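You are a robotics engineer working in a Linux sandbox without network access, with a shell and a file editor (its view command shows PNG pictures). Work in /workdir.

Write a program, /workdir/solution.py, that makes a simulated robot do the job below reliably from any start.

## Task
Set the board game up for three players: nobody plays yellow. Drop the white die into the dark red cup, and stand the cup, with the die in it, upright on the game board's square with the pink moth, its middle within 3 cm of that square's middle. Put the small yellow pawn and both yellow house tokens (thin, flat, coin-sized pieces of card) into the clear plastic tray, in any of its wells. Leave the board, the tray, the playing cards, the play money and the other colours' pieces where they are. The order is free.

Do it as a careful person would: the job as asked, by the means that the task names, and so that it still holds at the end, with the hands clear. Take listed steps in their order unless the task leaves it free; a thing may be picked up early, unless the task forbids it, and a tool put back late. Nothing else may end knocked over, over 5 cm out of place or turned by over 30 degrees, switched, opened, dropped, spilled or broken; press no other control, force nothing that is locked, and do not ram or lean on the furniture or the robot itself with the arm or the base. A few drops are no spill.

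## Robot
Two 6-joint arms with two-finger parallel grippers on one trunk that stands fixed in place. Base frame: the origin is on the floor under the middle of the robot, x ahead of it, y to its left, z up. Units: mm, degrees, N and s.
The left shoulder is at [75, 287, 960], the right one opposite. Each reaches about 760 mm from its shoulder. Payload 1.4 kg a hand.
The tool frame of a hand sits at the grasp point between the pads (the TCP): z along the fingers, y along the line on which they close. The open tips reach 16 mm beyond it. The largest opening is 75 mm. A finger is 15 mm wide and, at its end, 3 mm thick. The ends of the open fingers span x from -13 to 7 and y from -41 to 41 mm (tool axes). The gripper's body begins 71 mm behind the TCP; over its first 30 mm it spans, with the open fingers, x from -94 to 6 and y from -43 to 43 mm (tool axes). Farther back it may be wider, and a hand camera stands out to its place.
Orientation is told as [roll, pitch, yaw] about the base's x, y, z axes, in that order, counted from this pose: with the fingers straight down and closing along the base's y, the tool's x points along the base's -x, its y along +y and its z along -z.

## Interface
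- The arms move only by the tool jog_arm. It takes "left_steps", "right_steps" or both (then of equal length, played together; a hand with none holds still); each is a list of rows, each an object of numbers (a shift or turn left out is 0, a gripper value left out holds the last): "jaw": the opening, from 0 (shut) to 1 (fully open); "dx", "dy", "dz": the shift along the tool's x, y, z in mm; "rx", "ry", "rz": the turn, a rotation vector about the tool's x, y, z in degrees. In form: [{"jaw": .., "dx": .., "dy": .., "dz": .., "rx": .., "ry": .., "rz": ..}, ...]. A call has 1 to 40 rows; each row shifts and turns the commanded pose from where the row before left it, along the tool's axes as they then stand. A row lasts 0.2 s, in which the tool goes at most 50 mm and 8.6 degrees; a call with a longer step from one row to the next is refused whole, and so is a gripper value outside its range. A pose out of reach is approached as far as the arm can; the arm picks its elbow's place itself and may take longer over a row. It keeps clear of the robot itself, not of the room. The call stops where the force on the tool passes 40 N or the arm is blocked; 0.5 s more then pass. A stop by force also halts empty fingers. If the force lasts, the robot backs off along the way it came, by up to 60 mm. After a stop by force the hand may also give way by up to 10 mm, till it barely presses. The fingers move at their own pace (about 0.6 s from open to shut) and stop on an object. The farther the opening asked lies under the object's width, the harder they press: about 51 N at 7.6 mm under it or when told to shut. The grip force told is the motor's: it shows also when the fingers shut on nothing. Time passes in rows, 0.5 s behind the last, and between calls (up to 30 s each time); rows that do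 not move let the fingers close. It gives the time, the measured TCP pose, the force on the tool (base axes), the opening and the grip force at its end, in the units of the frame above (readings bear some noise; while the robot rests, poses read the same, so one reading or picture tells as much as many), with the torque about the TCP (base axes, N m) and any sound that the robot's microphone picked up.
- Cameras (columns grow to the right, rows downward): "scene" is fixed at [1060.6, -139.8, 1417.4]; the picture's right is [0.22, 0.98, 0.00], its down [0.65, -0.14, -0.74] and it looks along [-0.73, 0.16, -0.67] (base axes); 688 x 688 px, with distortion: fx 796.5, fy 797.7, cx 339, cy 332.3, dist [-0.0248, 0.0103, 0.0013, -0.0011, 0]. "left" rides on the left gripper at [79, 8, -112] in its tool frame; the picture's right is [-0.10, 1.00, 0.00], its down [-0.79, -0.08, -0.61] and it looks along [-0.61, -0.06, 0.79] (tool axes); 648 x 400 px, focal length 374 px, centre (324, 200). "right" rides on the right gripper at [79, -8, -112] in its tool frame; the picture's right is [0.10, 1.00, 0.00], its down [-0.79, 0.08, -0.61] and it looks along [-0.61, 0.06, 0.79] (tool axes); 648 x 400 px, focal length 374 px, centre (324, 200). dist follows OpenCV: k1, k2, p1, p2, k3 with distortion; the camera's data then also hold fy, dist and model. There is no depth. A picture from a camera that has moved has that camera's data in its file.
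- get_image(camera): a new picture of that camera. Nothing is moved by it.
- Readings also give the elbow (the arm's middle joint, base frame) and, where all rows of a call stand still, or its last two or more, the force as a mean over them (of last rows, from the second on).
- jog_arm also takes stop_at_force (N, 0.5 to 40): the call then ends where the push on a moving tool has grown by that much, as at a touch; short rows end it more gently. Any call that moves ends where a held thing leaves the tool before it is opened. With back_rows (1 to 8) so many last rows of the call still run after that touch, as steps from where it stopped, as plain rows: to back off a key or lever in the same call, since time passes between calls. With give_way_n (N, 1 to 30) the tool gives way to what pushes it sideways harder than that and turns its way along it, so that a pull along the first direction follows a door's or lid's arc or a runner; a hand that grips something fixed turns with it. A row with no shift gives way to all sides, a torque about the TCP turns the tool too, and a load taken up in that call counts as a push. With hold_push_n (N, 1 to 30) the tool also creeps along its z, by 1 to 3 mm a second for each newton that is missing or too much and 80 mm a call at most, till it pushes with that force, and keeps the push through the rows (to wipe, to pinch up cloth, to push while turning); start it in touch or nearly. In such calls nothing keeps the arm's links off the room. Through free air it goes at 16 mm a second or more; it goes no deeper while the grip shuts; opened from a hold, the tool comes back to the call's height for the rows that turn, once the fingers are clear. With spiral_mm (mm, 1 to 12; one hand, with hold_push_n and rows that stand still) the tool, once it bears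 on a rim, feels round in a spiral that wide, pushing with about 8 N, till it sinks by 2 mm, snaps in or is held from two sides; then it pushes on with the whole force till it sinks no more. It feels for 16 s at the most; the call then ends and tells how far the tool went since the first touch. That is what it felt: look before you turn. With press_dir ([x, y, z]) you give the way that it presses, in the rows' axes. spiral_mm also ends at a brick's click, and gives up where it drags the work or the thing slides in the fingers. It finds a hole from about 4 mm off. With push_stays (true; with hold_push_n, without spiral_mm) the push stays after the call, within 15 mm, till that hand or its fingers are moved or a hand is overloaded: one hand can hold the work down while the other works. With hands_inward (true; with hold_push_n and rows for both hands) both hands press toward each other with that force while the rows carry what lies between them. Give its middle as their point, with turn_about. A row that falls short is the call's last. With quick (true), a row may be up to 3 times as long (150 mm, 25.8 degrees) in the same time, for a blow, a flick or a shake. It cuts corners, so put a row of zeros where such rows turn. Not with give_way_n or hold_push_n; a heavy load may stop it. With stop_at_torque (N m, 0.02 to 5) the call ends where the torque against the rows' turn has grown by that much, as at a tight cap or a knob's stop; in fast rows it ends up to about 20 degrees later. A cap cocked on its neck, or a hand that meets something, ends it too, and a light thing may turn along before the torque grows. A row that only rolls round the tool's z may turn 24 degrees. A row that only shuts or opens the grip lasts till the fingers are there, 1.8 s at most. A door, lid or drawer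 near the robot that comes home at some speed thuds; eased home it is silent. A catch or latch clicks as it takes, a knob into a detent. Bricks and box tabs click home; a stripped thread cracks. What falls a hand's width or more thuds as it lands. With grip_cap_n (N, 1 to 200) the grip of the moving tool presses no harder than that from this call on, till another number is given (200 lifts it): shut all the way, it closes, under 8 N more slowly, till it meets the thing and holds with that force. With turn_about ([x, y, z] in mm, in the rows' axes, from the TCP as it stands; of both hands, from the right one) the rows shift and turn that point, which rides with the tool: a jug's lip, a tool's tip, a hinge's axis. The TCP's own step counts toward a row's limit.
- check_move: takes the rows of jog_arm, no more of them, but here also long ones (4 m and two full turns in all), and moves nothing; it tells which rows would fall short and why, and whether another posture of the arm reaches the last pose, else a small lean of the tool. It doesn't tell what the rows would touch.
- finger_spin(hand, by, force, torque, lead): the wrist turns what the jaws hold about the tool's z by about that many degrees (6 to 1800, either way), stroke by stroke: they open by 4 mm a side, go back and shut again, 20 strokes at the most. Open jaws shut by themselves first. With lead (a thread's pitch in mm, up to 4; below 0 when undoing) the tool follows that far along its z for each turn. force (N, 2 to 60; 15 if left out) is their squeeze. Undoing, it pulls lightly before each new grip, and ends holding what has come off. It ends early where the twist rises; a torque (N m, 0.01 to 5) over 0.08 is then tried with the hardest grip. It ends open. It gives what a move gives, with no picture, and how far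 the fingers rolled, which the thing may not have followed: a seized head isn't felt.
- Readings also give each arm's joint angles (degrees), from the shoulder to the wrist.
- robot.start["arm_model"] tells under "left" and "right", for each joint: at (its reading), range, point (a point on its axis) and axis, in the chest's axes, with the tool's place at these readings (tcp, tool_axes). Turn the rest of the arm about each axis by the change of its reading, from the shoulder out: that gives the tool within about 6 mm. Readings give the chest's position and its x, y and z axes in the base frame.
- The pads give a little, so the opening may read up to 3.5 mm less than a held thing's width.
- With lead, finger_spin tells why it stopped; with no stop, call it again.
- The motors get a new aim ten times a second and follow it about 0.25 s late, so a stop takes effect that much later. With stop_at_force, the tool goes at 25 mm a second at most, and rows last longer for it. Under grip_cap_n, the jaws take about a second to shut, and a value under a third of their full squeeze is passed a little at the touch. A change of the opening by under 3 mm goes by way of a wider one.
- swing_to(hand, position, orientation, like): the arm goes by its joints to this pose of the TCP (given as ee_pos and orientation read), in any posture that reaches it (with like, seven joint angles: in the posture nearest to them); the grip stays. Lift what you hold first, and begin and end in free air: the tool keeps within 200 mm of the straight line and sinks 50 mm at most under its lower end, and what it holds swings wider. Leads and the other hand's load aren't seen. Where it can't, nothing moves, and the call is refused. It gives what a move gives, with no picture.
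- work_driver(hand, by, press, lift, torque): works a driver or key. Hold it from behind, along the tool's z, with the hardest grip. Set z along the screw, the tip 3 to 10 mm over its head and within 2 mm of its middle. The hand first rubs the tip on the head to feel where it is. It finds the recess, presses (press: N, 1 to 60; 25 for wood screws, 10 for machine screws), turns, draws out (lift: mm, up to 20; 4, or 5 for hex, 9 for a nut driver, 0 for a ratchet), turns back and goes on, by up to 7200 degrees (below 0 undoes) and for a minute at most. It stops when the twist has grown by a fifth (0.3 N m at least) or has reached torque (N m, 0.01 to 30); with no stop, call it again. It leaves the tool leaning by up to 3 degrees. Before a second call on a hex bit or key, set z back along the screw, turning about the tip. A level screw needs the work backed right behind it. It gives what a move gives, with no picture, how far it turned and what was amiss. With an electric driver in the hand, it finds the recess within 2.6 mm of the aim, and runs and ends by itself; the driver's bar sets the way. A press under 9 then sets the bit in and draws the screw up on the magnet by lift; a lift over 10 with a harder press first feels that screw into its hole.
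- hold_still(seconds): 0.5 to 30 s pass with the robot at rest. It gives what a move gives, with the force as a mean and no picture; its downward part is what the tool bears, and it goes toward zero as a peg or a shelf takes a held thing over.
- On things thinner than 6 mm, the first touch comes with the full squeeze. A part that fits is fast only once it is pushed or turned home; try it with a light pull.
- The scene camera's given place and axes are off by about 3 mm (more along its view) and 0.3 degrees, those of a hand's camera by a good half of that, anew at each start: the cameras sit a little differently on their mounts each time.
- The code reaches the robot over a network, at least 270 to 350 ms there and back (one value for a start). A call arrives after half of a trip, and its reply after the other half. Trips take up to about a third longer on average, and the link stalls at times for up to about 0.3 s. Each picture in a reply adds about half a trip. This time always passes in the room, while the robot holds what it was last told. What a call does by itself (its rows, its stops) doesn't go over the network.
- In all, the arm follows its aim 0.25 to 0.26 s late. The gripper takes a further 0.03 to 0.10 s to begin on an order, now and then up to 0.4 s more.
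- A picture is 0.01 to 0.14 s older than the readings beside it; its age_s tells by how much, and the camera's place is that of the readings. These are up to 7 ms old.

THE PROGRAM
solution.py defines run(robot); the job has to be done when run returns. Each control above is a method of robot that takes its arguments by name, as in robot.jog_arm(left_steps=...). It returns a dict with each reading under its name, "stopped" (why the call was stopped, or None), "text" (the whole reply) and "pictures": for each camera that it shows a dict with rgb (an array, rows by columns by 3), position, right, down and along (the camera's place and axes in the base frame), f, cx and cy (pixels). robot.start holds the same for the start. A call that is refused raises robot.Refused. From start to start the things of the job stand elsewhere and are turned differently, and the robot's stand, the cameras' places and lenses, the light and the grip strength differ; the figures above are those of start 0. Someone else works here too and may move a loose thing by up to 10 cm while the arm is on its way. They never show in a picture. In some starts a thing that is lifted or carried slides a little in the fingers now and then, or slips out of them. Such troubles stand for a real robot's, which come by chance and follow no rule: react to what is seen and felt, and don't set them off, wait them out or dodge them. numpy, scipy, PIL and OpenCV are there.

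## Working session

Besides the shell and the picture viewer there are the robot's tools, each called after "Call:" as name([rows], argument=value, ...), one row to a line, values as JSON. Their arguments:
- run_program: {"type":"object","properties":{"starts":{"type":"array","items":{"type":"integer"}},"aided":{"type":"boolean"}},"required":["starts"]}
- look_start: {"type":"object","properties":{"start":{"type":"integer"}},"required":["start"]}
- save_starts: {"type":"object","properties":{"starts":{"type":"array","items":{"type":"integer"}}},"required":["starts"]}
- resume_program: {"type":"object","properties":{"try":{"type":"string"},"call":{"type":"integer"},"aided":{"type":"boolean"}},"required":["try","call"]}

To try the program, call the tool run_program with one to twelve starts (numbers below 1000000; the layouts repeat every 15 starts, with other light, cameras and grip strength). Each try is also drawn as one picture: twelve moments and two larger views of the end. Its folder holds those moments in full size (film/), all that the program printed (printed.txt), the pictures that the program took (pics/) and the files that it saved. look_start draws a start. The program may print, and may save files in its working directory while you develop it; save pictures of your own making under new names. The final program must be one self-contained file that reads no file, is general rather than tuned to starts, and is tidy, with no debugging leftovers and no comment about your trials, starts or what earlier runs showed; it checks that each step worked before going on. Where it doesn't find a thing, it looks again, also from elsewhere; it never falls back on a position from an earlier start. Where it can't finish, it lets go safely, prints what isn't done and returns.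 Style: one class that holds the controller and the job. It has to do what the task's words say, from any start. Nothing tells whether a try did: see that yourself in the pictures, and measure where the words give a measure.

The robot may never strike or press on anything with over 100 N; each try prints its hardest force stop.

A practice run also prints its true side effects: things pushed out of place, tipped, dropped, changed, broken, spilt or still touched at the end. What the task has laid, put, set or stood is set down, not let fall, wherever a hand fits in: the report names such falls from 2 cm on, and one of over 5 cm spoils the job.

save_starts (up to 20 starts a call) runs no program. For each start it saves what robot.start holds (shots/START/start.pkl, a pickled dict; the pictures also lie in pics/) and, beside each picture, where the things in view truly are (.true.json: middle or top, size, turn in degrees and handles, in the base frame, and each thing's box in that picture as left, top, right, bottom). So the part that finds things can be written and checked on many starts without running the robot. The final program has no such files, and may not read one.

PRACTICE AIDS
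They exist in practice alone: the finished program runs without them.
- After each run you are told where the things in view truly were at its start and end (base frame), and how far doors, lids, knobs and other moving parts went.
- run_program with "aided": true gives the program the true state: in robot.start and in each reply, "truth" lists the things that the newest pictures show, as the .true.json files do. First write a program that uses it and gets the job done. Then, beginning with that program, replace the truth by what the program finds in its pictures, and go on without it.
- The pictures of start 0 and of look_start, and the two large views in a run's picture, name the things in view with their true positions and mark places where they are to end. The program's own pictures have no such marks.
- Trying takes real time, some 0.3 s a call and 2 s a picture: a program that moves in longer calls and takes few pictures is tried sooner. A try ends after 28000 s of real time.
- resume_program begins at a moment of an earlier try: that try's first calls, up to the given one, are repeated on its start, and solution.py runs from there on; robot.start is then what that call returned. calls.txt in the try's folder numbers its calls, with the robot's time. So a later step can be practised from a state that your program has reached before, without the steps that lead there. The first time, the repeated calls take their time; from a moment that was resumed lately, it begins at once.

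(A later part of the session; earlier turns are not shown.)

```bash
cd /workdir && ls && wc -l src/*.py && cat runs/031_start132/dev.txt | head -150
```

```text
__pycache__
a1.py
a2.py
a3.pkl
a3.py
a4.py
a5.py
a6.py
a7.py
a7b.py
a8.py
build.sh
cam.py
data.py
dev.py
e4.py
exp1.py
exp2.py
exp3.py
exp4.py
exp5.py
exp6.py
exp7.py
exp8.py
lg.py
lib.py
lib_old.py
mont.py
old
pics
pk.py
pk2.py
pk3.py
pk4.py
pk5.py
pv.py
rp.py
runs
shots
sm.py
solution.py
src
src_dev.py
start0
t1.py
t10.py
t11.py
t12.py
t13.py
t14.py
t15.pkl
t15.py
t2.py
t3.py
t4.py
t5.py
t6.py
t7.py
t8.py
t9.pkl
t9.py
t9b.py
t9c.py
tr.py
v
vw.py
  177 src/10_head.py
  414 src/20_vision.py
   48 src/30_kinds.py
  660 src/40_ctrl.py
 1299 total
[1 scene t=3.1] 
     cup[ 427. -163.] s0.79 | moth[ 540. -219.] s0.36 | tray[564.  55.]0 s0.78 | token[383. 147.] s0.52 | token[384. 291.] s0.46 | pawn[419.  51.]90 s0.76 | die[442. -52.]25 s0.84   unseen: [] 7.4s
== pick die
[2 right t=15.0] [351. -96. 879.   0. -32.  24.]
     cup[ 420. -161.] s0.87 | pawn[415.  54.]87 s0.82   unseen: ['moth', 'tray', 'token', 'token', 'die'] 1.8s
[3 right t=18.8] [346. -94. 875.  -0. -32.  25.]
     pawn[415.  56.]92 s0.75   unseen: ['cup', 'moth', 'tray', 'token', 'token', 'die'] 2.4s
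[4 right t=23.1] [344. -92. 875.  -0. -32.  25.]
     pawn[415.  56.]90 s0.76   unseen: ['cup', 'moth', 'tray', 'token', 'token', 'die'] 1.8s
[5 right t=26.6] [344. -92. 875.  -0. -32.  25.]
     pawn[415.  56.]89 s0.79   unseen: ['cup', 'moth', 'tray', 'token', 'token', 'die'] 1.8s
Setback: the die does not show from close by.
[6 scene t=33.8] 
     cup[ 421. -160.] s0.87 | moth[ 534. -216.] s1.00 | tray[558.  58.]0 s0.77 | token[376. 152.] s0.52 | token[377. 296.] s0.45 | pawn[414.  55.]89 s0.79 | die[435. -48.]25 s0.85   unseen: [] 5.8s
== pick die
[7 right t=44.2] [345. -92. 882.  -6. -32.  27.]
     cup[ 421. -160.] s0.84 | pawn[414.  55.]89 s0.79   unseen: ['moth', 'tray', 'token', 'token', 'die'] 2.2s
[8 right t=48.3] [343. -91. 876.  -0. -31.  25.]
     pawn[414.  55.]88 s0.78   unseen: ['cup', 'moth', 'tray', 'token', 'token', 'die'] 1.8s
[9 right t=51.9] [344. -91. 875.  -0. -31.  25.]
     pawn[414.  54.]91 s0.76   unseen: ['cup', 'moth', 'tray', 'token', 'token', 'die'] 2.0s
[10 right t=55.6] [344. -91. 875.  -0. -31.  25.]
     pawn[414.  54.]89 s0.77   unseen: ['cup', 'moth', 'tray', 'token', 'token', 'die'] 2.1s
Setback: the die does not show from close by.
[11 scene t=63.1] 
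     cup[ 421. -160.] s0.84 | moth[ 534. -217.] s1.00 | tray[558.  57.]0 s0.77 | token[376. 151.] s0.52 | token[377. 295.] s0.45 | pawn[414.  54.]89 s0.77 | die[435. -49.]25 s0.86   unseen: [] 6.1s
== pick die
[12 right t=73.6] [348. -92. 882.  -6. -32.  27.]
     cup[ 421. -160.] s0.85 | pawn[414.  54.]90 s0.80   unseen: ['moth', 'tray', 'token', 'token', 'die'] 2.2s
[13 right t=77.6] [343. -91. 875.  -0. -32.  25.]
     pawn[414.  54.]89 s0.76   unseen: ['cup', 'moth', 'tray', 'token', 'token', 'die'] 2.0s
[14 right t=81.3] [343. -92. 875.  -0. -32.  25.]
     pawn[414.  54.]89 s0.76   unseen: ['cup', 'moth', 'tray', 'token', 'token', 'die'] 1.7s
[15 right t=84.8] [344. -92. 875.  -0. -32.  25.]
     pawn[414.  54.]89 s0.77   unseen: ['cup', 'moth', 'tray', 'token', 'token', 'die'] 1.7s
Setback: the die does not show from close by.
[16 scene t=91.8] 
     cup[ 421. -160.] s0.85 | moth[ 534. -217.] s1.00 | tray[558.  57.]0 s0.77 | token[376. 151.] s0.52 | token[377. 295.] s0.45 | pawn[414.  54.]89 s0.77 | die[435. -49.]25 s0.87   unseen: [] 5.3s
== pick cup
[17 right t=100.5] [ 373. -163.  882.   -3.  -18.    0.]
     cup[ 423. -161.] s0.86 | die[436. -51.]25 s0.81   unseen: ['moth', 'tray', 'token', 'token', 'pawn'] 1.8s
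[18 right t=105.2] [ 421. -161.  858.    0.  -19.   -0.]
     cup[ 427. -162.] s0.92 | die[439. -53.]25 s0.83   unseen: ['moth', 'tray', 'token', 'token', 'pawn'] 2.3s
  lower right [ 423.3 -162.4  798.9    0.   -18.     0. ] miss [ 3.2  1.8  1.3 -0.  -0.1  0.2] lag [ 2.4  1.   5.3 -0.1 -0.4 -0.1] True
  grip right 74.8 -> 60.7 slide [-0.2  0.1]
  carried cup [ 531.4 -218.6  820.5    0.   -17.7   -0.2] w 60.7 60.7
[19 scene t=120.7] 
     moth[ 538. -220.] s1.00   unseen: ['tray', 'token', 'token', 'pawn', 'die'] 0.7s
  lower right [ 533.5 -219.7  801.2    0.   -18.     0. ] miss [ 1.3 -0.5  2.2  0.3 -0.2 -0.2] lag [ 2.1  1.5  6.7  0.1 -0.6 -0.3] True
  touch [ 2.4  0.3 -4.1  0.2 -0.7  0. ] lag 12.6
  grip right 60.7 -> 75.2 slide [-1.3 -0.1]
[20 scene t=137.3] 
     moth[ 537. -220.] s1.00 | tray[561.  54.]0 s0.77 | token[379. 147.] s0.52 | token[381. 290.] s0.45 | pawn[417.  50.]89 s0.77 | die[438. -53.]25 s0.83 | cup[ 533. -223.] s0.82   unseen: [] 6.6s
== pick token
[21 left t=147.5] [359. 148. 886.   0.  -0.   0.]
     token[384. 146.] s1.09 | token[386. 290.] s1.04 | pawn[421.  49.]91 s0.88 | die[442. -53.]25 s0.88   unseen: ['moth', 'tray', 'cup'] 1.6s
[22 left t=153.1] [382. 145. 790.  -1.  -1.   0.]
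     token[385. 146.] s1.42 | pawn[422.  49.]91 s0.93   unseen: ['moth', 'tray', 'token', 'die', 'cup'] 1.7s
  lower left [381.3 145.6 756.    0.    0.    0. ] miss [ 3.  -0.3  1.1  0.  -0.3 -0. ] lag [ 2.5 -0.3  4.2 -0.1 -0.5  0.2] True
  touch [ 0.5 -0.5 -5.1 -0.1 -0.1  0. ] lag 14.1
  seat [0.32, -0.13, -0.1] roll -0.3 pitch 0 yaw 0 F [1.2, -1.8, 4.7]
  grip left 37.7 -> 19.1 slide [-0.9  0.8]
  carried token [506.1 126.  801.7  -1.  -20.1  -0.3] w 19.1 19.1
[23 scene t=177.1] 
     tray[566.  53.]0 s0.71   unseen: ['moth', 'token', 'pawn', 'die', 'cup'] 1.5s
  lower left [508.9 127.8 767.1   0.  -20.    0. ] miss [ 4.5 -1.   3.  -0.1 -0.7 -0.3] lag [ 2.1 -1.6  6.6 -0.3 -0.5 -0.3] True
  grip left 19.1 -> 29.1 slide [-0.2  0.1]
[24 left t=187.1] [509. 128. 803.   0. -19.  -0.]
     token[524. 123.] s1.14   unseen: ['moth', 'tray', 'token', 'pawn', 'die', 'cup'] 1.9s
[25 scene t=195.1] 
     moth[ 542. -222.] s1.00 | tray[567.  53.]0 s0.78 | token[388. 289.] s1.04 | pawn[422.  49.]91 s0.93 | die[444. -54.]25 s0.88 | cup[ 537. -225.] s0.82 | token[520. 124.] s1.14   unseen: [] 5.8s
== pick token
[26 left t=204.2] [366. 288. 887.  -0.   1.   1.]
     token[388. 290.] s1.10 | token[519. 125.] s0.78   unseen: ['moth', 'tray', 'pawn', 'die', 'cup'] 1.8s
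[27 left t=210.0] [386. 290. 788.  -0.  -1.   0.]
     token[388. 290.] s1.49   unseen: ['moth', 'tray', 'pawn', 'die', 'cup', 'token'] 1.4s
  lower left [384.  290.3 756.    0.    0.    0. ] miss [-0.5 -0.2  0.6  0.2  0.1 -0.3] lag [ 2.6 -1.9  3.7  0.1 -0.6 -0. ] True
  touch [-0.1 -0.  -2.8 -0.  -0.1  0. ] lag 10.9
  seat [0.08, -0.09] roll -0.0 pitch 0 yaw 0 F [4.7, 0.3, 4.8]
  grip left 38.2 -> 19.4 slide [-0.7  0.1]
  carried token [514.1  83.6 796.8   0.4 -28.8  -2. ] w 19.4 19.4
[28 scene t=232.1] 
     tray[567.  53.]0 s0.71   unseen: ['moth', 'pawn', 'die', 'cup', 'token'] 1.8s
  lower left [518.   77.9 768.1   0.  -30.    0. ] miss [-0.4  0.8 -2.5  0.2 -0.3  0.2] lag [ 1.2 -0.3  4.5 -0.2 -0.3  0. ] True
  grip left 19.4 -> 29.7 slide [-0.1  0.2]
[29 left t=243.4] [514.  82. 797.   1. -29.  -0.]
     token[520. 125.] s0.97 | token[533.  78.] s0.99   unseen: ['moth', 'tray', 'pawn', 'die', 'cup'] 2.2s
[30 scene t=252.1] 
     moth[ 542. -222.] s1.00 | tray[567.  52.]0 s0.77 | pawn[423.  49.]91 s0.93 | die[444. -54.]25 s0.88 | cup[ 537. -226.] s0.82 | token[519. 125.] s0.97 | token[531.  79.] s0.99   unseen: [] 7.9s
== pick pawn
[31 left t=264.3] [404.  52. 885.   0.   2.   1.]
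     pawn[422.  48.]90 s0.89 | die[443. -55.]25 s0.91 | token[531.  79.] s0.86   unseen: ['moth', 'tray', 'cup', 'token'] 2.4s
[32 left t=270.6] [421.  45. 795.  -1.  -0.   1.]
     pawn[422.  48.]91 s0.90 | die[444. -54.]25 s0.91   unseen: ['moth', 'tray', 'cup', 'token', 'token'] 2.3s
  lower left [420.2  48.4 756.    0.    0.    1. ] miss [-1.5  1.7 -0.8  0.2  0.4 -0. ] lag [-1.  -1.9  5.3 -0.3 -0.1 -0.4] True
  touch [ 0.8 -0.2 -2.1 -0.1 -0.1 -0. ] lag 13.2
  grip left 42.1 -> 25.5 slide [ 1.1 -1.7]
  carried pawn [554.2 125.2 787.6  -0.7 -29.7  -1.1] w 25.5 25.5
[33 scene t=289.3] 
     tray[567.  52.]0 s0.70   unseen: ['moth', 'die', 'cup', 'token', 'token'] 2.0s
  lower left [560.1 127.2 768.1   0.  -30.    0. ] miss [ 0.9  0.9 -0.   0.3  0.  -0. ] lag [-0.5 -2.6  6.2 -0.3 -0.4 -0.5] True
  grip left 25.5 -> 35.6 slide [0.  0.4]
[34 left t=299.8] [559. 130. 804.   1. -29.  -0.]
     token[531.  79.] s1.37 | pawn[569. 126.]89 s0.90   unseen: ['moth', 'tray', 'die', 'cup', 'token'] 2.0s
[35 scene t=308.1] 
     moth[ 542. -222.] s1.00 | tray[567.  52.]0 s0.77 | die[444. -54.]25 s0.91 | cup[ 537. -226.] s0.82 | token[519. 125.] s0.97 | token[531.  79.] s1.37 | pawn[569. 126.]89 s0.90   unseen: [] 7.7s
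== pick die
[36 right t=320.9] [355. -97. 882.  -6. -34.  26.]
        unseen: ['moth', 'tray', 'die', 'cup', 'token', 'token', 'pawn'] 2.5s
[37 right t=325.3] [354. -95. 880.   0. -33.  25.]
        unseen: ['moth', 'tray', 'die', 'cup', 'token', 'token', 'pawn'] 2.3s
[38 right t=329.4] [354. -96. 880.   0. -33.  25.]
        unseen: ['moth', 'tray', 'die', 'cup', 'token', 'token', 'pawn'] 2.1s
[39 right t=333.3] [354. -96. 879.   0. -33.  25.]
        unseen: ['moth', 'tray', 'die', 'cup', 'token', 'token', 'pawn'] 2.3s
Setback: the die does not show from close by.
[40 scene t=341.2] 
     moth[ 542. -223.] s1.00 | tray[567.  52.]0 s0.77 | die[443. -54.]25 s0.91 | cup[ 537. -226.] s0.83 | token[519. 125.] s0.97 | token[531.  79.] s1.37 | pawn[568. 126.]89 s0.90   unseen: [] 7.3s
== pick die
[41 right t=353.0] [354. -98. 879.  -6. -34.  26.]
        unseen: ['moth', 'tray', 'die', 'cup', 'token', 'token', 'pawn'] 2.2s
[42 right t=357.1] [352. -97. 878.   0. -32.  25.]
        unseen: ['moth', 'tray', 'die', 'cup', 'token', 'token', 'pawn'] 2.3s
[43 right t=361.3] [352. -97. 878.   0. -32.  25.]
        unseen: ['moth', 'tray', 'die', 'cup', 'token', 'token', 'pawn'] 2.2s
[44 right t=365.3] [352. -97. 878.   0. -32.  25.]
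        unseen: ['moth', 'tray', 'die', 'cup', 'token', 'token', 'pawn'] 2.3s
Setback: the die does not show from close by.
[45 scene t=372.9] 
     moth[ 542. -223.] s1.00 | tray[567.  52.]0 s0.77 | die[443. -54.]25 s0.91 | cup[ 537. -226.] s0.83 | token[519. 124.] s0.97 | token[531.  79.] s1.37 | pawn[568. 126.]89 s0.90   unseen: [] 6.9s
== pick die
[46 right t=384.2] [353. -97. 883.  -6. -34.  25.]
        unseen: ['moth', 'tray', 'die', 'cup', 'token', 'token', 'pawn'] 1.7s
[47 right t=387.9] [352. -96. 881.   0. -33.  25.]
        unseen: ['moth', 'tray', 'die', 'cup', 'token', 'token', 'pawn'] 1.7s
[48 right t=391.3] [352. -96. 879.   0. -33.  25.]
        unseen: ['moth', 'tray', 'die', 'cup', 'token', 'token', 'pawn'] 1.7s
[49 right t=394.7] [352. -96. 879.   0. -33.  25.]
        unseen: ['moth', 'tray', 'die', 'cup', 'token', 'token', 'pawn'] 1.5s
Setback: the die does not show from close by.
[50 scene t=401.6] 
     moth[ 542. -223.] s1.00 | tray[567.  52.]0 s0.77 | die[443. -54.]25 s0.91 | cup[ 537. -226.] s0.82 | token[519. 124.] s0.97 | token[531.  79.] s1.37 | pawn[568. 126.]89 s0.90   unseen: [] 6.0s
== pick die
[51 right t=412.0] [353. -99. 882.  -5. -34.  25.]
        unseen: ['moth', 'tray', 'die', 'cup', 'token', 'token', 'pawn'] 1.6s
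[52 right t=415.4] [350. -97. 879.  -0. -33.  25.]
        unseen: ['moth', 'tray', 'die', 'cup', 'token', 'token', 'pawn'] 1.7s
[53 right t=418.8] [350. -97. 879.  -0. -33.  25.]
        unseen: ['moth', 'tray', 'die', 'cup', 'token', 'token', 'pawn'] 1.5s
[54 right t=422.0] [351. -97. 879.  -0. -33.  25.]
```

```bash
cd /workdir && cat src/10_head.py src/20_vision.py
```

```text
"""Sets the board game up for three players.

The die goes into the dark red cup, the cup onto the board's pink moth square, and the yellow
pawn and both yellow house tokens into the clear tray.  Units: mm, degrees, N.  A pose is
[x, y, z, roll, pitch, yaw] of a hand's TCP; a negative pitch leans the fingers outward.
"""
from collections import Counter
from contextlib import suppress
from functools import partial
from types import SimpleNamespace

import cv2
import numpy as np
from scipy import ndimage
from scipy.optimize import minimize
from scipy.spatial.transform import Rotation

# The robot.
HANDS = ("left", "right")
JOINTS = [0, 1, 3, 4, 5, 6]             # the readings' third joint does not exist
TOOL_DOWN = np.diag([-1.0, 1.0, -1.0])  # tool axes at zero roll, pitch and yaw
SHOULDERS = {"left": np.array([75.0, 287.0, 960.0]), "right": np.array([75.0, -287.0, 960.0])}
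PARK = {"left": np.array([195.0, 320, 1000, 0, 0, 45]), "right": np.array([195.0, -320, 1000, 0, 0, -45])}
WRIST = (-44.0, 0.0, -240.0)            # the forearm's end in tool axes
CAMERA = (79.0, 0.0, -112.0)
REACH, WRIST_TURN = 505.0, 105.0        # from shoulder to wrist; yaw against the arm's direction
FULL_OPENING = 75.0
TIP = 16.0                              # the fingertips' reach beyond the TCP
# Sections through a finger: tool z, least and greatest tool x, thickness.
FINGER = np.array([[TIP, -6, 6, 3], [-25, -42, 9, 11], [-40, -62, 10, 19],
                   [-48, -96, 10, 23], [-72, -96, 12, 24]])
HAND_PLAY = [0.2] * 3 + [1.0] * 3       # the part of a hand's error that changes with every move
SAG = 5.0                               # how far a rising hand stays under its command

# The table and the things.
TABLE_Z = 740.0
TRAVEL_Z, LOOK_Z, SEARCH_Z = 865.0, 885.0, 925.0
WORK_AREA = (np.array([550.0, 70.0]), (290.0, 480.0))  # middle and half sizes
TOKEN_RADIUS = 10.5
DIE_SIDE = 13.0
PAWN_AXIS_HEIGHT = 5.5
CUP_HEIGHT, CUP_FLOOR, CUP_RIM_RADIUS, CUP_FOOT_RADIUS = 75.0, 3.0, 31.5, 26.0
BOARD_CORNERS = [(x, y) for x in (-33, 400) for y in (-285, 120)]  # from the moth square's middle
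TRAY_HEIGHT, TRAY_FLOOR, TRAY_HALF, TRAY_DIVIDER = 26.0, 3.5, (94, 132), -30
# The floors of the tray's wells in its own axes: middle and half sizes.
WELLS = [((0, 50), (82, 70)), ((46, -80), (36, 39)), ((-46, -80), (36, 39))]
DIE_FACES = [[(0, 0)], [(-1, -1), (1, 1)], [(-1, -1), (0, 0), (1, 1)],
             [(-1, -1), (-1, 1), (1, -1), (1, 1)],
             [(-1, -1), (-1, 1), (0, 0), (1, -1), (1, 1)],
             [(-1, -1), (-1, 0), (-1, 1), (1, -1), (1, 0), (1, 1)]]


class Setback(Exception):
    """A step did not work out; the job goes on from a fresh look."""


# ---------------------------------------------------------------- geometry

def turn(vector):
    """The matrix of a rotation vector given in degrees."""
    return Rotation.from_rotvec(vector, degrees=True).as_matrix()


def heading(angle):
    return np.array([np.cos(np.radians(angle)), np.sin(np.radians(angle))])


def plane_turn(angle):
    """Columns: the x and y axes of a thing turned by this angle."""
    return np.column_stack([heading(angle), heading(angle + 90)])


def wrapped(angle, period=360):
    return (angle + period / 2) % period - period / 2


def at_height(xy, z):
    xy = np.asarray(xy, float)[..., :2]
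    return np.concatenate([xy, np.full(xy.shape[:-1] + (1,), float(z))], -1)


def distance(a, b):
    return np.linalg.norm(np.asarray(a)[..., :2] - np.asarray(b)[..., :2], axis=-1)


def tool_axes(pose):
    return Rotation.from_euler("xyz", pose[..., 3:], degrees=True).as_matrix() @ TOOL_DOWN


def in_base(pose, points):
    """Points given in tool axes, at one pose or at each of many."""
    return np.atleast_2d(points) @ np.swapaxes(tool_axes(pose), -1, -2) + pose[..., None, :3]


def pose_with(tool_point, place, orientation):
    """The pose at which a point of the tool lies at a place."""
    pose = np.r_[place, orientation].astype(float)
    return np.r_[pose[:3] - tool_axes(pose) @ tool_point, orientation]


def touching_pose(tool_point, xy, orientation):
    """The pose with a point of the tool over xy and the fingertips on the table."""
    pose = pose_with(tool_point, at_height(xy, 0), orientation)
    tips = in_base(pose, [(x, 0, TIP) for x in FINGER[0, 1:3]])
    return raised(pose, TABLE_Z - tips[:, 2].min())


def raised(pose, height):
    return pose + np.multiply.outer(height, [0, 0, 1, 0, 0, 0])


def at_least(pose, z):
    return raised(pose, np.maximum(z - pose[..., 2], 0))


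def lookout(pose):
    """A high pose from which the hand's camera sees the surroundings of a low one."""
    axes = tool_axes(pose)
    back = axes[:, 2] * (LOOK_Z - pose[2]) / axes[2, 2] + 15 * axes[:, 0]
    return pose + np.r_[back, 0, 0, 0]


def disturbed(pose, error):
    """A pose after a turn (error[:3]) about its TCP and a shift (error[3:])."""
    axes = turn(error[:3]) @ tool_axes(pose) @ TOOL_DOWN
    roll, pitch, yaw = Rotation.from_matrix(axes).as_euler("xyz", degrees=True)
    return np.r_[pose[:3] + error[3:], roll, pitch, pose[5] + wrapped(yaw - pose[5])]


def pressing(hand, pose, depth):
    """The command that makes a hand on the table push straight down.

    The soft arm yields mostly at its shoulder, so the command has to turn about that.
    """
    arm = pose[:3] - SHOULDERS[hand]
    swing = np.cross((0, 0, 1), arm) * depth / (arm[:2] @ arm[:2])
    return disturbed(pose, np.r_[np.degrees(swing), np.cross(swing, arm)])


def strain(hand, poses):
    """How hard poses are for an arm: over 1 where it cannot reach them from above."""
    arm = in_base(at_least(poses, TRAVEL_Z), WRIST)[..., 0, :] - SHOULDERS[hand]
    twist = poses[..., 5] - np.degrees(np.arctan2(arm[..., 1], arm[..., 0]))
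    return np.maximum(np.linalg.norm(arm, axis=-1) / REACH, np.abs(twist) / WRIST_TURN)


def joint_axes(model, angles):
    """The directions of an arm's joint axes at the given joint angles."""
    rotation, axes = np.eye(3), []
    for joint in JOINTS:
        axes.append(rotation @ model["axis"][joint])
        rotation = turn(axes[-1] * (angles[joint] - model["at"][joint])) @ rotation
    return np.array(axes)


def hand_solids(opening):
    """The gripper as convex solids, each given by its corners in tool axes."""
    def section(row, side):
        z, x0, x1, thickness = row
        return [(x, side * (opening / 2 + y), z) for x in (x0, x1) for y in (0, thickness)]

    solids = [np.array(section(a, side) + section(b, side))
              for side in (-1, 1) for a, b in zip(FINGER, FINGER[1:])]
    body = [(x, y, z) for x in (-96, 10) for y in (-45, 45) for z in (-62, -85)]
    return solids + [np.array(body, float)]


def hand_points(opening):
    """Points all over the outside of the fingers, the gripper's body and the camera."""
    points = []
    for z in (16, 10, 4, -2, -8, -14, -20, -28, -36, -48, -60):
        x0, x1, thickness = (np.interp(-z, -FINGER[:, 0], column) for column in FINGER.T[1:])
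        points += [(x, side * (opening / 2 + y), z) for side in (-1, 1) for y in (0, thickness)
                   for x in np.linspace(x0, x1, int((x1 - x0) / 20) + 2)]
    points += [(x, y, -62) for x in np.linspace(-96, 10, 5) for y in (-45, -15, 15, 45)]
    points += [(x, y, -92) for x in (50, 78, 105) for y in (-32, 0, 32)]
    return np.array(points)

# ---------------------------------------------------------------- pictures

def make_view(picture):
    """A camera's place and its picture as lightness, yellowness and greenness.

    The three tones are logarithmic and counted from the table's grey, so that they
    depend little on the light and on the camera.
    """
    u, _, v = np.linalg.svd(np.array([picture[k] for k in ("right", "down", "along")]).T)
    red, green, blue = np.moveaxis(np.log(picture["rgb"].astype(np.float32) + 4), -1, 0)
    light = (red + green) / 2
    tone = np.dstack([light, light - blue, green - red])
    grey = tone[(np.abs(tone[..., 1]) < 0.35) & (np.abs(tone[..., 2]) < 0.2)]
    if len(grey):
        tone -= np.median(grey[grey[:, 0] >= np.percentile(grey[:, 0], 88) - 0.4], 0)
    lens = np.array([[picture["f"], 0, picture["cx"]],
                     [0, picture.get("fy", picture["f"]), picture["cy"]], [0, 0, 1]])
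    return SimpleNamespace(place=np.array(picture["position"], float), axes=u @ v, lens=lens,
                           dist=np.array(picture.get("dist", np.zeros(5)), float),
                           tone=tone, clear=np.ones(light.shape, np.uint8), stripe_x=-np.inf)


def moved(view, pivot, error):
    """The view after a turn (error[:3]) about a pivot and a shift (error[3:])."""
    rotation = turn(error[:3])
    place = pivot + rotation @ (view.place - pivot) + error[3:]
    return SimpleNamespace(**{**vars(view), "axes": rotation @ view.axes, "place": place})


def project(view, points):
    """Pixels of points; those far outside the field of view land outside the picture."""
    q = (np.asarray(points, float) - view.place) @ view.axes
    x, y = np.moveaxis(np.clip(q[..., :2] / np.maximum(q[..., 2:], 1), -2, 2), -1, 0)
    k1, k2, p1, p2, k3 = view.dist
    r2 = np.minimum(x * x + y * y, 1.5)
    gain = 1 + r2 * (k1 + r2 * (k2 + r2 * k3))
    bent = np.stack([x * gain + 2 * p1 * x * y + p2 * (r2 + 2 * x * x),
                     y * gain + p1 * (r2 + 2 * y * y) + 2 * p2 * x * y], -1)
    return bent * np.diag(view.lens)[:2] + view.lens[:2, 2]


def hide(view, solid, margin=3):
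    """Marks the part of the picture that a convex solid covers."""
    hull = cv2.convexHull(np.round(project(view, solid)).astype(np.int32))
    cv2.fillConvexPoly(view.clear, hull, 0)
    cv2.polylines(view.clear, [hull], True, 0, 2 * margin + 1)


def sample(view, points):
    """The tones at a grid of points, and which of the points are in clear sight."""
    pixels = project(view, points).astype(np.float32)
    steep = distance(points, view.place) < 1.7 * (view.place[2] - points[..., 2])
    seen = steep & (cv2.remap(view.clear, pixels, None, cv2.INTER_NEAREST) > 0)
    tone = cv2.remap(view.tone, pixels, None, cv2.INTER_LINEAR, borderMode=cv2.BORDER_REPLICATE)
    return tone, seen


def top_view(view, area, z, step, angle=0.0):
    """The picture laid onto the level plane z, over an area (middle, half sizes)."""
    middle, half = area
    spans = [np.arange(-round(h / step), round(h / step) + 1) * step for h in half]
    local = np.stack(np.meshgrid(*spans, indexing="ij"), -1)
    xy = np.asarray(middle)[:2] + local @ plane_turn(angle).T
    tone, seen = sample(view, at_height(xy, z))
    return SimpleNamespace(xy=xy, local=local, seen=seen, step=step, light=tone[..., 0], yellow=tone[..., 1],
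                           green=tone[..., 2], on_stripe=xy[..., 0] > view.stripe_x - 5)


def around(xy, half):
    return np.asarray(xy)[:2], (half, half)


def ring_mean(top, values, inner, outer):
    """For every point of a top view, the mean of what is seen in a ring around it."""
    n = int(np.ceil(outer / top.step))
    radius = np.hypot(*np.mgrid[-n:n + 1, -n:n + 1]) * top.step
    ring = np.clip((outer - radius) / top.step + 0.5, 0, 1)
    if inner:
        ring *= np.clip((radius - inner) / top.step + 0.5, 0, 1)
    ring = (ring / ring.sum()).astype(np.float32)
    seen = top.seen.astype(np.float32)
    share = cv2.filter2D(seen, -1, ring, borderType=cv2.BORDER_CONSTANT)
    total = cv2.filter2D(seen * values.astype(np.float32), -1, ring, borderType=cv2.BORDER_CONSTANT)
    return total / np.maximum(share, 0.05)


def peaks(score, least, spacing):
    """Indices of the local maxima above a least score, some pixels apart, the best first."""
    maxima = np.argwhere((score > least) & (score >= ndimage.maximum_filter(score, 2 * spacing + 1)))
    found = []
    for index in sorted(map(tuple, maxima), key=lambda index: -score[index]):
        if all(distance(index, other) > spacing for other in found):
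            found.append(index)
    return found


def disc(radius):
    return cv2.getStructuringElement(cv2.MORPH_ELLIPSE, (2 * round(radius) + 1,) * 2)


def spots_filled(image, reach):
    """The image with its dark spots filled in, up to a radius in pixels; dark lines stay."""
    ends = [np.round(reach + np.outer((-reach, reach), heading(angle))).astype(int) for angle in range(0, 180, 30)]
    strokes = [cv2.line(np.zeros((2 * reach + 1,) * 2, np.uint8), *map(tuple, pair), 1) for pair in ends]
    return np.min([cv2.morphologyEx(image, cv2.MORPH_CLOSE, stroke) for stroke in strokes], 0)


def printed(top):
    """Where the colour is neither the table's grey nor that of its yellow stripe."""
    off_colour = np.abs(top.green + 0.125 * np.maximum(top.yellow, 0)) > 0.11
    return off_colour | (top.yellow > 1.25) | (top.yellow < -0.45)


def clutter(top, inner, outer):
    """For every point of a top view, how much of a ring around it is not bare table."""
    return ring_mean(top, printed(top) | (top.yellow > 0.4) & ~top.on_stripe, inner, outer)


def blobs(top, mask):
    """Yields the connected parts of a mask that are wholly in sight: pixels and middle index."""
    count, labels, stats, middles = cv2.connectedComponentsWithStats(mask.astype(np.uint8))
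    cut = set(labels[~ndimage.minimum_filter(top.seen, 5, mode="constant")])
    for label in set(range(1, count)) - cut:
        if 15 < stats[label, cv2.CC_STAT_AREA] * top.step ** 2 < 600:
            yield labels == label, tuple(np.round(middles[label][::-1]).astype(int))


def find_tokens(view, area):
    """Middles of the yellow house tokens: a green roof in a yellow disc with an orange ring."""
    top = top_view(view, area, TABLE_Z + 1, 1.0)
    roof = ring_mean(top, top.green, 0, 4.5) - ring_mean(top, top.green, 7, 9.5)
    yellow = ring_mean(top, (top.yellow > 0.15) & (np.abs(top.green) < 0.27), 6, 9.5)
    plain = clutter(top, 14, 22) < 0.3
    whole = ndimage.minimum_filter(top.seen, 15)
    found = []
    for index in peaks(roof * (yellow > 0.8) * plain * whole, 0.09, 12)[:8]:
        near = top_view(view, around(top.xy[index], 22), TABLE_Z + 1, 0.4)
        rim = ring_mean(near, near.yellow, 5.5, 10.5) - ring_mean(near, near.yellow, 10.5, 13)
        ring = (ring_mean(near, near.green, 6, 7.5) + ring_mean(near, near.green, 9.5, 11)) / 2 \
            - ring_mean(near, near.green, 7.8, 9.2)
        score = np.where(np.hypot(*near.local.T).T < 5, np.maximum(rim, 0) + 3 * ring, -1)
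        best = np.unravel_index(score.argmax(), score.shape)
        radius = distance(near.xy, near.xy[best])
        house_is_pale = np.median(near.yellow[radius < 4]) < np.median(near.yellow[np.abs(radius - 6.5) < 1])
        if score[best] + roof[index] > 0.35 and house_is_pale:
            found.append(SimpleNamespace(xy=near.xy[best], yaw=0.0, score=score[best] + roof[index]))
    return sorted(found, key=lambda token: -token.score)


def find_upended_tokens(view, area):
    """Yellowish slivers on the bare grey table, as a token shows that stands on its edge."""
    top = top_view(view, area, TABLE_Z + TOKEN_RADIUS, 0.7)
    plain = (clutter(top, 22, 30) < 0.15) & (ring_mean(top, top.on_stripe, 0, 20) < 0.01)
    return [SimpleNamespace(xy=top.xy[blob].mean(0), yaw=0.0, score=1.0)
            for blob, index in blobs(top, ndimage.binary_closing(top.yellow > 0.22, np.ones((3, 3))))
            if plain[index] and 14 < np.hypot(*np.ptp(top.xy[blob], axis=0)) < 50]


def pawn_colour(top):
    """From 0 to 1: yellower than the ground and close to solid lemon, which tokens lack."""
    ground = np.where(top.on_stripe, 1.1, 0.5)
    lemon = (top.yellow > ground) & (top.green < 0.25) & (top.yellow + 4 * top.green > 0.9)
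    core = cv2.erode(lemon.astype(np.uint8), disc(1.6 / top.step))
    yellow = np.clip((top.yellow - ground) / 0.6 + 0.5, 0, 1) * cv2.dilate(core, disc(5.0 / top.step))
    return ndimage.grey_closing(yellow, round(2.8 / top.step))


def find_pawns(view, area):
    """The yellow pawn: a small, deep lemon blob of the pawn's outline."""
    top = top_view(view, area, TABLE_Z + PAWN_AXIS_HEIGHT, 0.7)
    plain = clutter(top, 19, 27) < 0.3
    found = [fit_pawn(view, top.xy[index]) for blob, index in blobs(top, pawn_colour(top) > 0.5)
             if plain[index] and blob.sum() * top.step ** 2 > 80]
    return sorted((pawn for pawn in found if pawn.score > 0.6), key=lambda pawn: -pawn.score)


def pawn_solids(xy, yaw):
    """The lying pawn's cone and head; the yaw points from its foot to its head."""
    ring = heading(np.arange(0, 360, 30)).T
    cone = [(along, *(radius * point)) for along, radius in ((-13, 6.2), (5, 2)) for point in ring]
    head = [(9.3 + 3.7 * np.sin(arc), *(3.7 * np.cos(arc) * point))
            for arc in np.linspace(-1.4, 1.4, 5) for point in ring]
    lying = turn([0, 0, yaw]) @ turn([0, 6, 0])
    return [np.array(part) @ lying.T + at_height(xy, TABLE_Z + 4.8) for part in (cone, head)]


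def fit_pawn(view, xy):
    """Fits the pawn's outline to the yellow around a point; the score is their overlap."""
    step, z = 0.4, TABLE_Z + PAWN_AXIS_HEIGHT
    top = top_view(view, around(xy, 22), z, step)
    yellow = pawn_colour(top)

    def overlap(guess):
        drawn = np.zeros(yellow.shape, np.uint8)
        for solid in pawn_solids(guess[:2], guess[2]):
            rays = solid - view.place
            shadow = view.place[:2] + rays[:, :2] * (z - view.place[2]) / rays[:, 2:]
            corners = np.round((shadow - top.xy[0, 0])[:, ::-1] / step * 16).astype(np.int32)
            cv2.fillConvexPoly(drawn, cv2.convexHull(corners), 1, shift=4)
        shared = yellow[drawn > 0].sum()
        return shared / (drawn.sum() + yellow[radius < 17].sum() - shared)

    radius = distance(top.xy, xy)
    start = max((np.r_[xy + 2.5 * heading(yaw), yaw] for yaw in range(0, 360, 15)), key=overlap)
    best = minimize(lambda guess: -overlap(guess), start, method="Nelder-Mead", options={
        "initial_simplex": start + np.vstack([np.zeros(3), np.diag([1.5, 1.5, 8])]), "xatol": 0.2, "fatol": 0.002})
    return SimpleNamespace(xy=best.x[:2], yaw=best.x[2], score=-best.fun)


def find_dice(view, area):
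    """Middle and turn of the die: a small cluster of dark pips on white, on plain ground."""
    top = top_view(view, area, TABLE_Z + DIE_SIDE / 2, 0.7)
    lightness = np.minimum(top.light, cv2.medianBlur(top.light, 5) + 0.2)
    filled = spots_filled(lightness, 7)
    pips = np.clip(filled - lightness - 0.05, 0, 0.5) * (filled > -1.6) * (top.yellow < 0.5)
    cluster = ring_mean(top, pips, 0, 8) - 2 * ring_mean(top, pips, 16, 28)
    white = ring_mean(top, (top.yellow > 0.35) | (np.abs(top.green) > 0.15), 0, 7) < 0.3
    plain = clutter(top, 14, 28) < 0.3
    whole = ndimage.minimum_filter(top.seen, 19)
    found = [fit_die(view, top.xy[index]) for index in peaks(cluster * white * plain * whole, 0.017, 14)[:10]]
    return sorted((die for die in found if die.score > 0.75 and die.depth > 0.3), key=lambda die: -die.score)


def fit_die(view, xy):
    """Matches each face of a die, at each turn, around a point; depth is how dark the pips are."""
    step, z = 0.4, TABLE_Z + DIE_SIDE
    local = np.moveaxis(np.mgrid[-15:16, -15:16], 0, -1) * step
    inside = np.hypot(*local.T) < 6.0
    slopes = np.linalg.qr(np.column_stack([np.ones(inside.sum()), local[inside]]))[0]
    blur = 0.6 * np.linalg.norm(at_height(xy, z) - view.place) / view.lens[0, 0] / step
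    faces = [(face, yaw) for face in DIE_FACES for yaw in range(0, 180 if len(face) in (2, 3, 6) else 90, 5)]
    patterns = []
    for face, yaw in faces:
        spots = 3.1 * np.array(face) @ plane_turn(yaw).T
        white = distance(local[:, :, None], spots).min(-1) > (2.2 if len(face) == 1 else 1.25)
        patterns.append(cv2.GaussianBlur(white.astype(np.float32), (0, 0), blur)[inside])
    top = top_view(view, around(xy, 18), z, step)
    windows = np.lib.stride_tricks.sliding_window_view(np.exp(top.light), inside.shape)[..., inside]
    windows = np.minimum(windows / windows.mean(-1, keepdims=True), 1.35)
    windows, patterns = (rows - rows @ slopes @ slopes.T for rows in (windows, np.array(patterns)))
    sizes = np.linalg.norm(patterns, axis=1)
    along = windows @ patterns.T / sizes
    handicap = [0.25 if len(face) == 1 else 0.1 if len(face) < 4 else 0 for face, _ in faces]
    scores = along / (np.linalg.norm(windows, axis=-1, keepdims=True) + 1e-3) - handicap
    row, column, which = np.unravel_index(scores.argmax(), scores.shape)
    return SimpleNamespace(xy=top.xy[row + 15, column + 15], yaw=float(faces[which][1]),
                           score=scores.max(), depth=along[row, column, which] / sizes[which])


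def cup_outline(xy, foot_z=TABLE_Z):
    circle = heading(np.arange(0, 360, 10)).T
    return np.vstack([at_height(xy + CUP_RIM_RADIUS * circle, foot_z + CUP_HEIGHT),
                      at_height(xy + CUP_FOOT_RADIUS * circle, foot_z)])


def dark_red(light, yellow, green):
    return (light - green / 2 < -0.6) & (green < -0.2) & (yellow > -0.1)


def find_cups(view, area):
    """Middle of the upright dark red cup, from a fit of its outline."""
    top = top_view(view, area, TABLE_Z + CUP_HEIGHT / 2, 2.0)
    filled = ring_mean(top, dark_red(top.light, top.yellow, top.green), 0, 34) * top.seen
    index = np.unravel_index(filled.argmax(), filled.shape)
    if filled[index] < 0.4:
        return []
    light, yellow, green = np.moveaxis(cv2.GaussianBlur(view.tone, (0, 0), 0.7), -1, 0)
    red = dark_red(light, yellow, green) | (light < -0.8) & (green < -0.1) & (yellow > -0.15)
    votes = (ndimage.binary_fill_holes(ndimage.binary_closing(red, np.ones((5, 5)))) - 0.5) * view.clear

    def covered(xy):
        drawn = np.zeros(votes.shape, np.uint8)
        corners = np.round(project(view, cup_outline(xy)) * 16).astype(np.int32)
        return cv2.fillConvexPoly(drawn, cv2.convexHull(corners), 1, shift=4) > 0

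    start = top.xy[index]
    xy = minimize(lambda xy: -votes[covered(xy)].sum(), start, method="Nelder-Mead",
                  options={"initial_simplex": start + [[0, 0], [6, 0], [0, 6]], "xatol": 0.1, "fatol": 5}).x
    inside = covered(xy) & (view.clear > 0)
    rim_seen = sample(view, cup_outline(xy)[None, :36])[1].mean()
    score = 2 * votes[inside].mean() if inside.any() else 0
    return [SimpleNamespace(xy=xy, yaw=0.0, score=score)] if score > 0.45 and rim_seen > 0.6 else []


def shows_die_in_cup(view, near):
    """Whether a pale spot of the die's size shows on the floor of the cup."""
    for cup in find_cups(view, around(near, 120)):
        top = top_view(view, around(cup.xy, 45), TABLE_Z + CUP_FLOOR + DIE_SIDE, 0.7)
        light = ndimage.grey_closing(cv2.GaussianBlur(top.light, (0, 0), 1), 7)
        pale = cv2.erode(light + spots_filled(-light, 18), disc(4))
        return bool((pale * top.seen)[distance(top.xy, cup.xy) < CUP_FOOT_RADIUS - 2].max() > 0.2)
    return False


def find_moths(view, area):
    """Middle of the pink moth's square: a large pink figure with an orange label, beside a red square."""
    top = top_view(view, area, TABLE_Z + 1, 1.0)
    pink = (top.green < -0.11) & (top.yellow < 0) & (top.light > -1.7) & top.seen
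    red = (top.green < -0.42) & (top.yellow > 0.1) & (top.yellow < -0.8 * top.green) \
        & (top.light - top.green / 2 > -0.6)
    orange = (top.green < -0.25) & (top.yellow > -1.1 * top.green)
    neighbours = (np.abs(ring_mean(top, red, 26, 48) - 0.15) < 0.1) & (ring_mean(top, orange, 20, 38) > 0.07)
    score = ring_mean(top, pink, 0, 20) * neighbours * top.seen
    index = np.unravel_index(score.argmax(), score.shape)
    if score[index] < 0.33 or not top.seen[distance(top.xy, top.xy[index]) < 26].all():
        return []
    xy = top.xy[pink & (distance(top.xy, top.xy[index]) < 24)].mean(0)
    return [SimpleNamespace(xy=xy, yaw=0.0, score=score[index])]


def on_board(moth, xy, margin=0):
    return (np.abs(xy - moth - np.mean(BOARD_CORNERS, 0)) - margin < np.ptp(BOARD_CORNERS, axis=0) / 2).all(-1)


def board_marks(view, moth):
    """Places and descriptions of the distinct spots on and around the board."""
    top = top_view(view, around(moth + np.mean(BOARD_CORNERS, 0), 300), TABLE_Z + 1, 1.0)
    grey = np.clip(200 + 80 * top.light, 0, 255).astype(np.uint8)
    points, looks = cv2.SIFT_create().detectAndCompute(grey, ndimage.minimum_filter(top.seen, 9).astype(np.uint8))
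    places = np.array([top.xy[0, 0] + point.pt[::-1] for point in points]).reshape(-1, 2)
    return SimpleNamespace(moth=moth, places=places, looks=looks)


def follow_moth(view, before):
    """Where the moth's square is while it is covered, from how the board's print has moved."""
    now = board_marks(view, before.moth)
    if min(len(now.places), len(before.places)) < 15:
        return []
    offsets, usable = before.places - before.moth, on_board(before.moth, before.places)
    pairs = [first for first, second in cv2.BFMatcher().knnMatch(before.looks, now.looks, k=2)
             if first.distance < 0.75 * second.distance and usable[first.queryIdx]]
    if len(pairs) < 15:
        return []
    motion, agree = cv2.estimateAffinePartial2D(offsets[[pair.queryIdx for pair in pairs]],
                                                now.places[[pair.trainIdx for pair in pairs]])
    return [SimpleNamespace(xy=motion[:, 2], yaw=0.0, score=1.0)] if agree.sum() >= 15 else []


def find_trays(view, area):
    """Middle and turn of the clear tray, from the faint lines of its rim and dividers."""
    rough = fit_tray(view, area, 3.0, np.arange(0, 180, 3.0))
    tray = fit_tray(view, around(rough.xy, 170), 1.5, rough.yaw + np.arange(-3, 3.5, 1.0))
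    return [tray] if tray.score > 0.5 else []


def fit_tray(view, area, step, yaws):
    fine = 0.75
    top = top_view(view, area, TABLE_Z + TRAY_HEIGHT, fine)
    usable = ndimage.minimum_filter(top.seen & ~printed(top) & (top.light > -0.8), 3)
    smooth = cv2.GaussianBlur(top.light, (0, 0), 0.8)
    along_x, along_y = cv2.Sobel(smooth, -1, 0, 1) / 8, cv2.Sobel(smooth, -1, 1, 0) / 8
    weight = usable / (along_x ** 2 + along_y ** 2 + 0.006 ** 2)
    grain = np.dstack([(along_x ** 2 - along_y ** 2) * weight, 2 * along_x * along_y * weight])
    skip = round(step / fine)
    grain = cv2.GaussianBlur(grain, (0, 0), 0.75 * skip)[::skip, ::skip]
    pivot = (np.array(grain.shape[1::-1]) - 1) / 2
    size = int(np.hypot(*grain.shape[:2]))
    wide, long, divider, corners, thick = (round(length / step) for length in (*TRAY_HALF, TRAY_DIVIDER, 14, 4))

    def line(values, box, rows, columns):
        mean = np.clip(cv2.blur(values, box[::-1], borderType=cv2.BORDER_CONSTANT), 0.02, None)
        return np.roll(np.sqrt(mean), (-rows, -columns), (0, 1))

    best = SimpleNamespace(score=0.0)
    for yaw in yaws:
        warp = cv2.getRotationMatrix2D(tuple(pivot), -yaw, 1)
        warp[:, 2] += size / 2 - pivot
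        across = cv2.warpAffine(grain @ heading(2 * yaw).astype(np.float32), warp, (size, size))
        rim = sum(line(across, (1, 2 * long - corners), side * wide, 0)
                  + line(-across, (2 * wide - corners, 1), 0, side * long) for side in (-1, 1))
        for side, flip in ((1, 0), (-1, 180)):
            score = (rim + line(-across, (2 * wide - corners, thick), 0, side * divider)
                     + line(across, (thick, long + divider - corners), 0, side * (divider - long) // 2)) / 6
            row, column = np.unravel_index(score.argmax(), score.shape)
            if score[row, column] > best.score:
                offset = cv2.invertAffineTransform(warp) @ [column, row, 1]
                best = SimpleNamespace(xy=top.xy[0, 0] + offset[::-1] * step, yaw=yaw + flip,
                                       score=score[row, column])
    return best


def find_border(view, kind):
    """Two points on the table's near edge or on that of its yellow stripe, or None."""
    (x, y), (depth, width) = WORK_AREA
    grid = np.stack(np.meshgrid(np.arange(x - depth, x + depth, 0.5),
                                np.arange(y - width, y + width, 2.0), indexing="ij"), -1)
    tone, seen = sample(view, at_height(grid, TABLE_Z))
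    top = SimpleNamespace(light=tone[..., 0], yellow=tone[..., 1], green=tone[..., 2])
    values = top.yellow if kind == "stripe" else np.minimum(top.light, 0)
    values, plain, seen = (cv2.blur(image.astype(np.float32), (4, 1))[:, ::4]
                           for image in (values, ~printed(top), seen))
    rise = ndimage.gaussian_filter1d(values, 2.5, axis=0, order=1)
    mean = ndimage.uniform_filter1d(values, 20, axis=0)
    before, after = np.roll(mean, 18, 0), np.roll(mean, -18, 0)
    if kind == "stripe":
        likely = (np.abs(before) < 0.3) & (np.abs(after - 0.8) < 0.35)
    else:
        likely = (after > -0.55) & (after - before > 0.35)
    likely &= (ndimage.minimum_filter1d(seen, 25, axis=0) > 0.99) & (np.roll(plain, -12, 0) > 0.5)
    rise = np.where(likely, rise, 0)
    rows = rise.argmax(0)
    points = grid[:, ::4][rows, np.arange(len(rows))][rise.max(0) > 0.015]
    if len(points) < 8:
        return None
    pairs = [(a, b) for a in points[::2] for b in points[1::3] if b[1] - a[1] > 40]
    fits = [np.abs(points[:, 0] - a[0] - (points[:, 1] - a[1]) * (b[0] - a[0]) / (b[1] - a[1])) < 1.2
            for a, b in pairs if abs(b[0] - a[0]) < 0.4 * (b[1] - a[1])]
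    points = points[max(fits, key=np.sum)] if fits else points[:0]
    if len(points) < 8:
        return None
    ends = points[:, 1].mean() + points[:, 1].std() * np.array([-1, 1])
    return np.column_stack([np.polyval(np.polyfit(points[:, 1], points[:, 0], 1), ends), ends])
```

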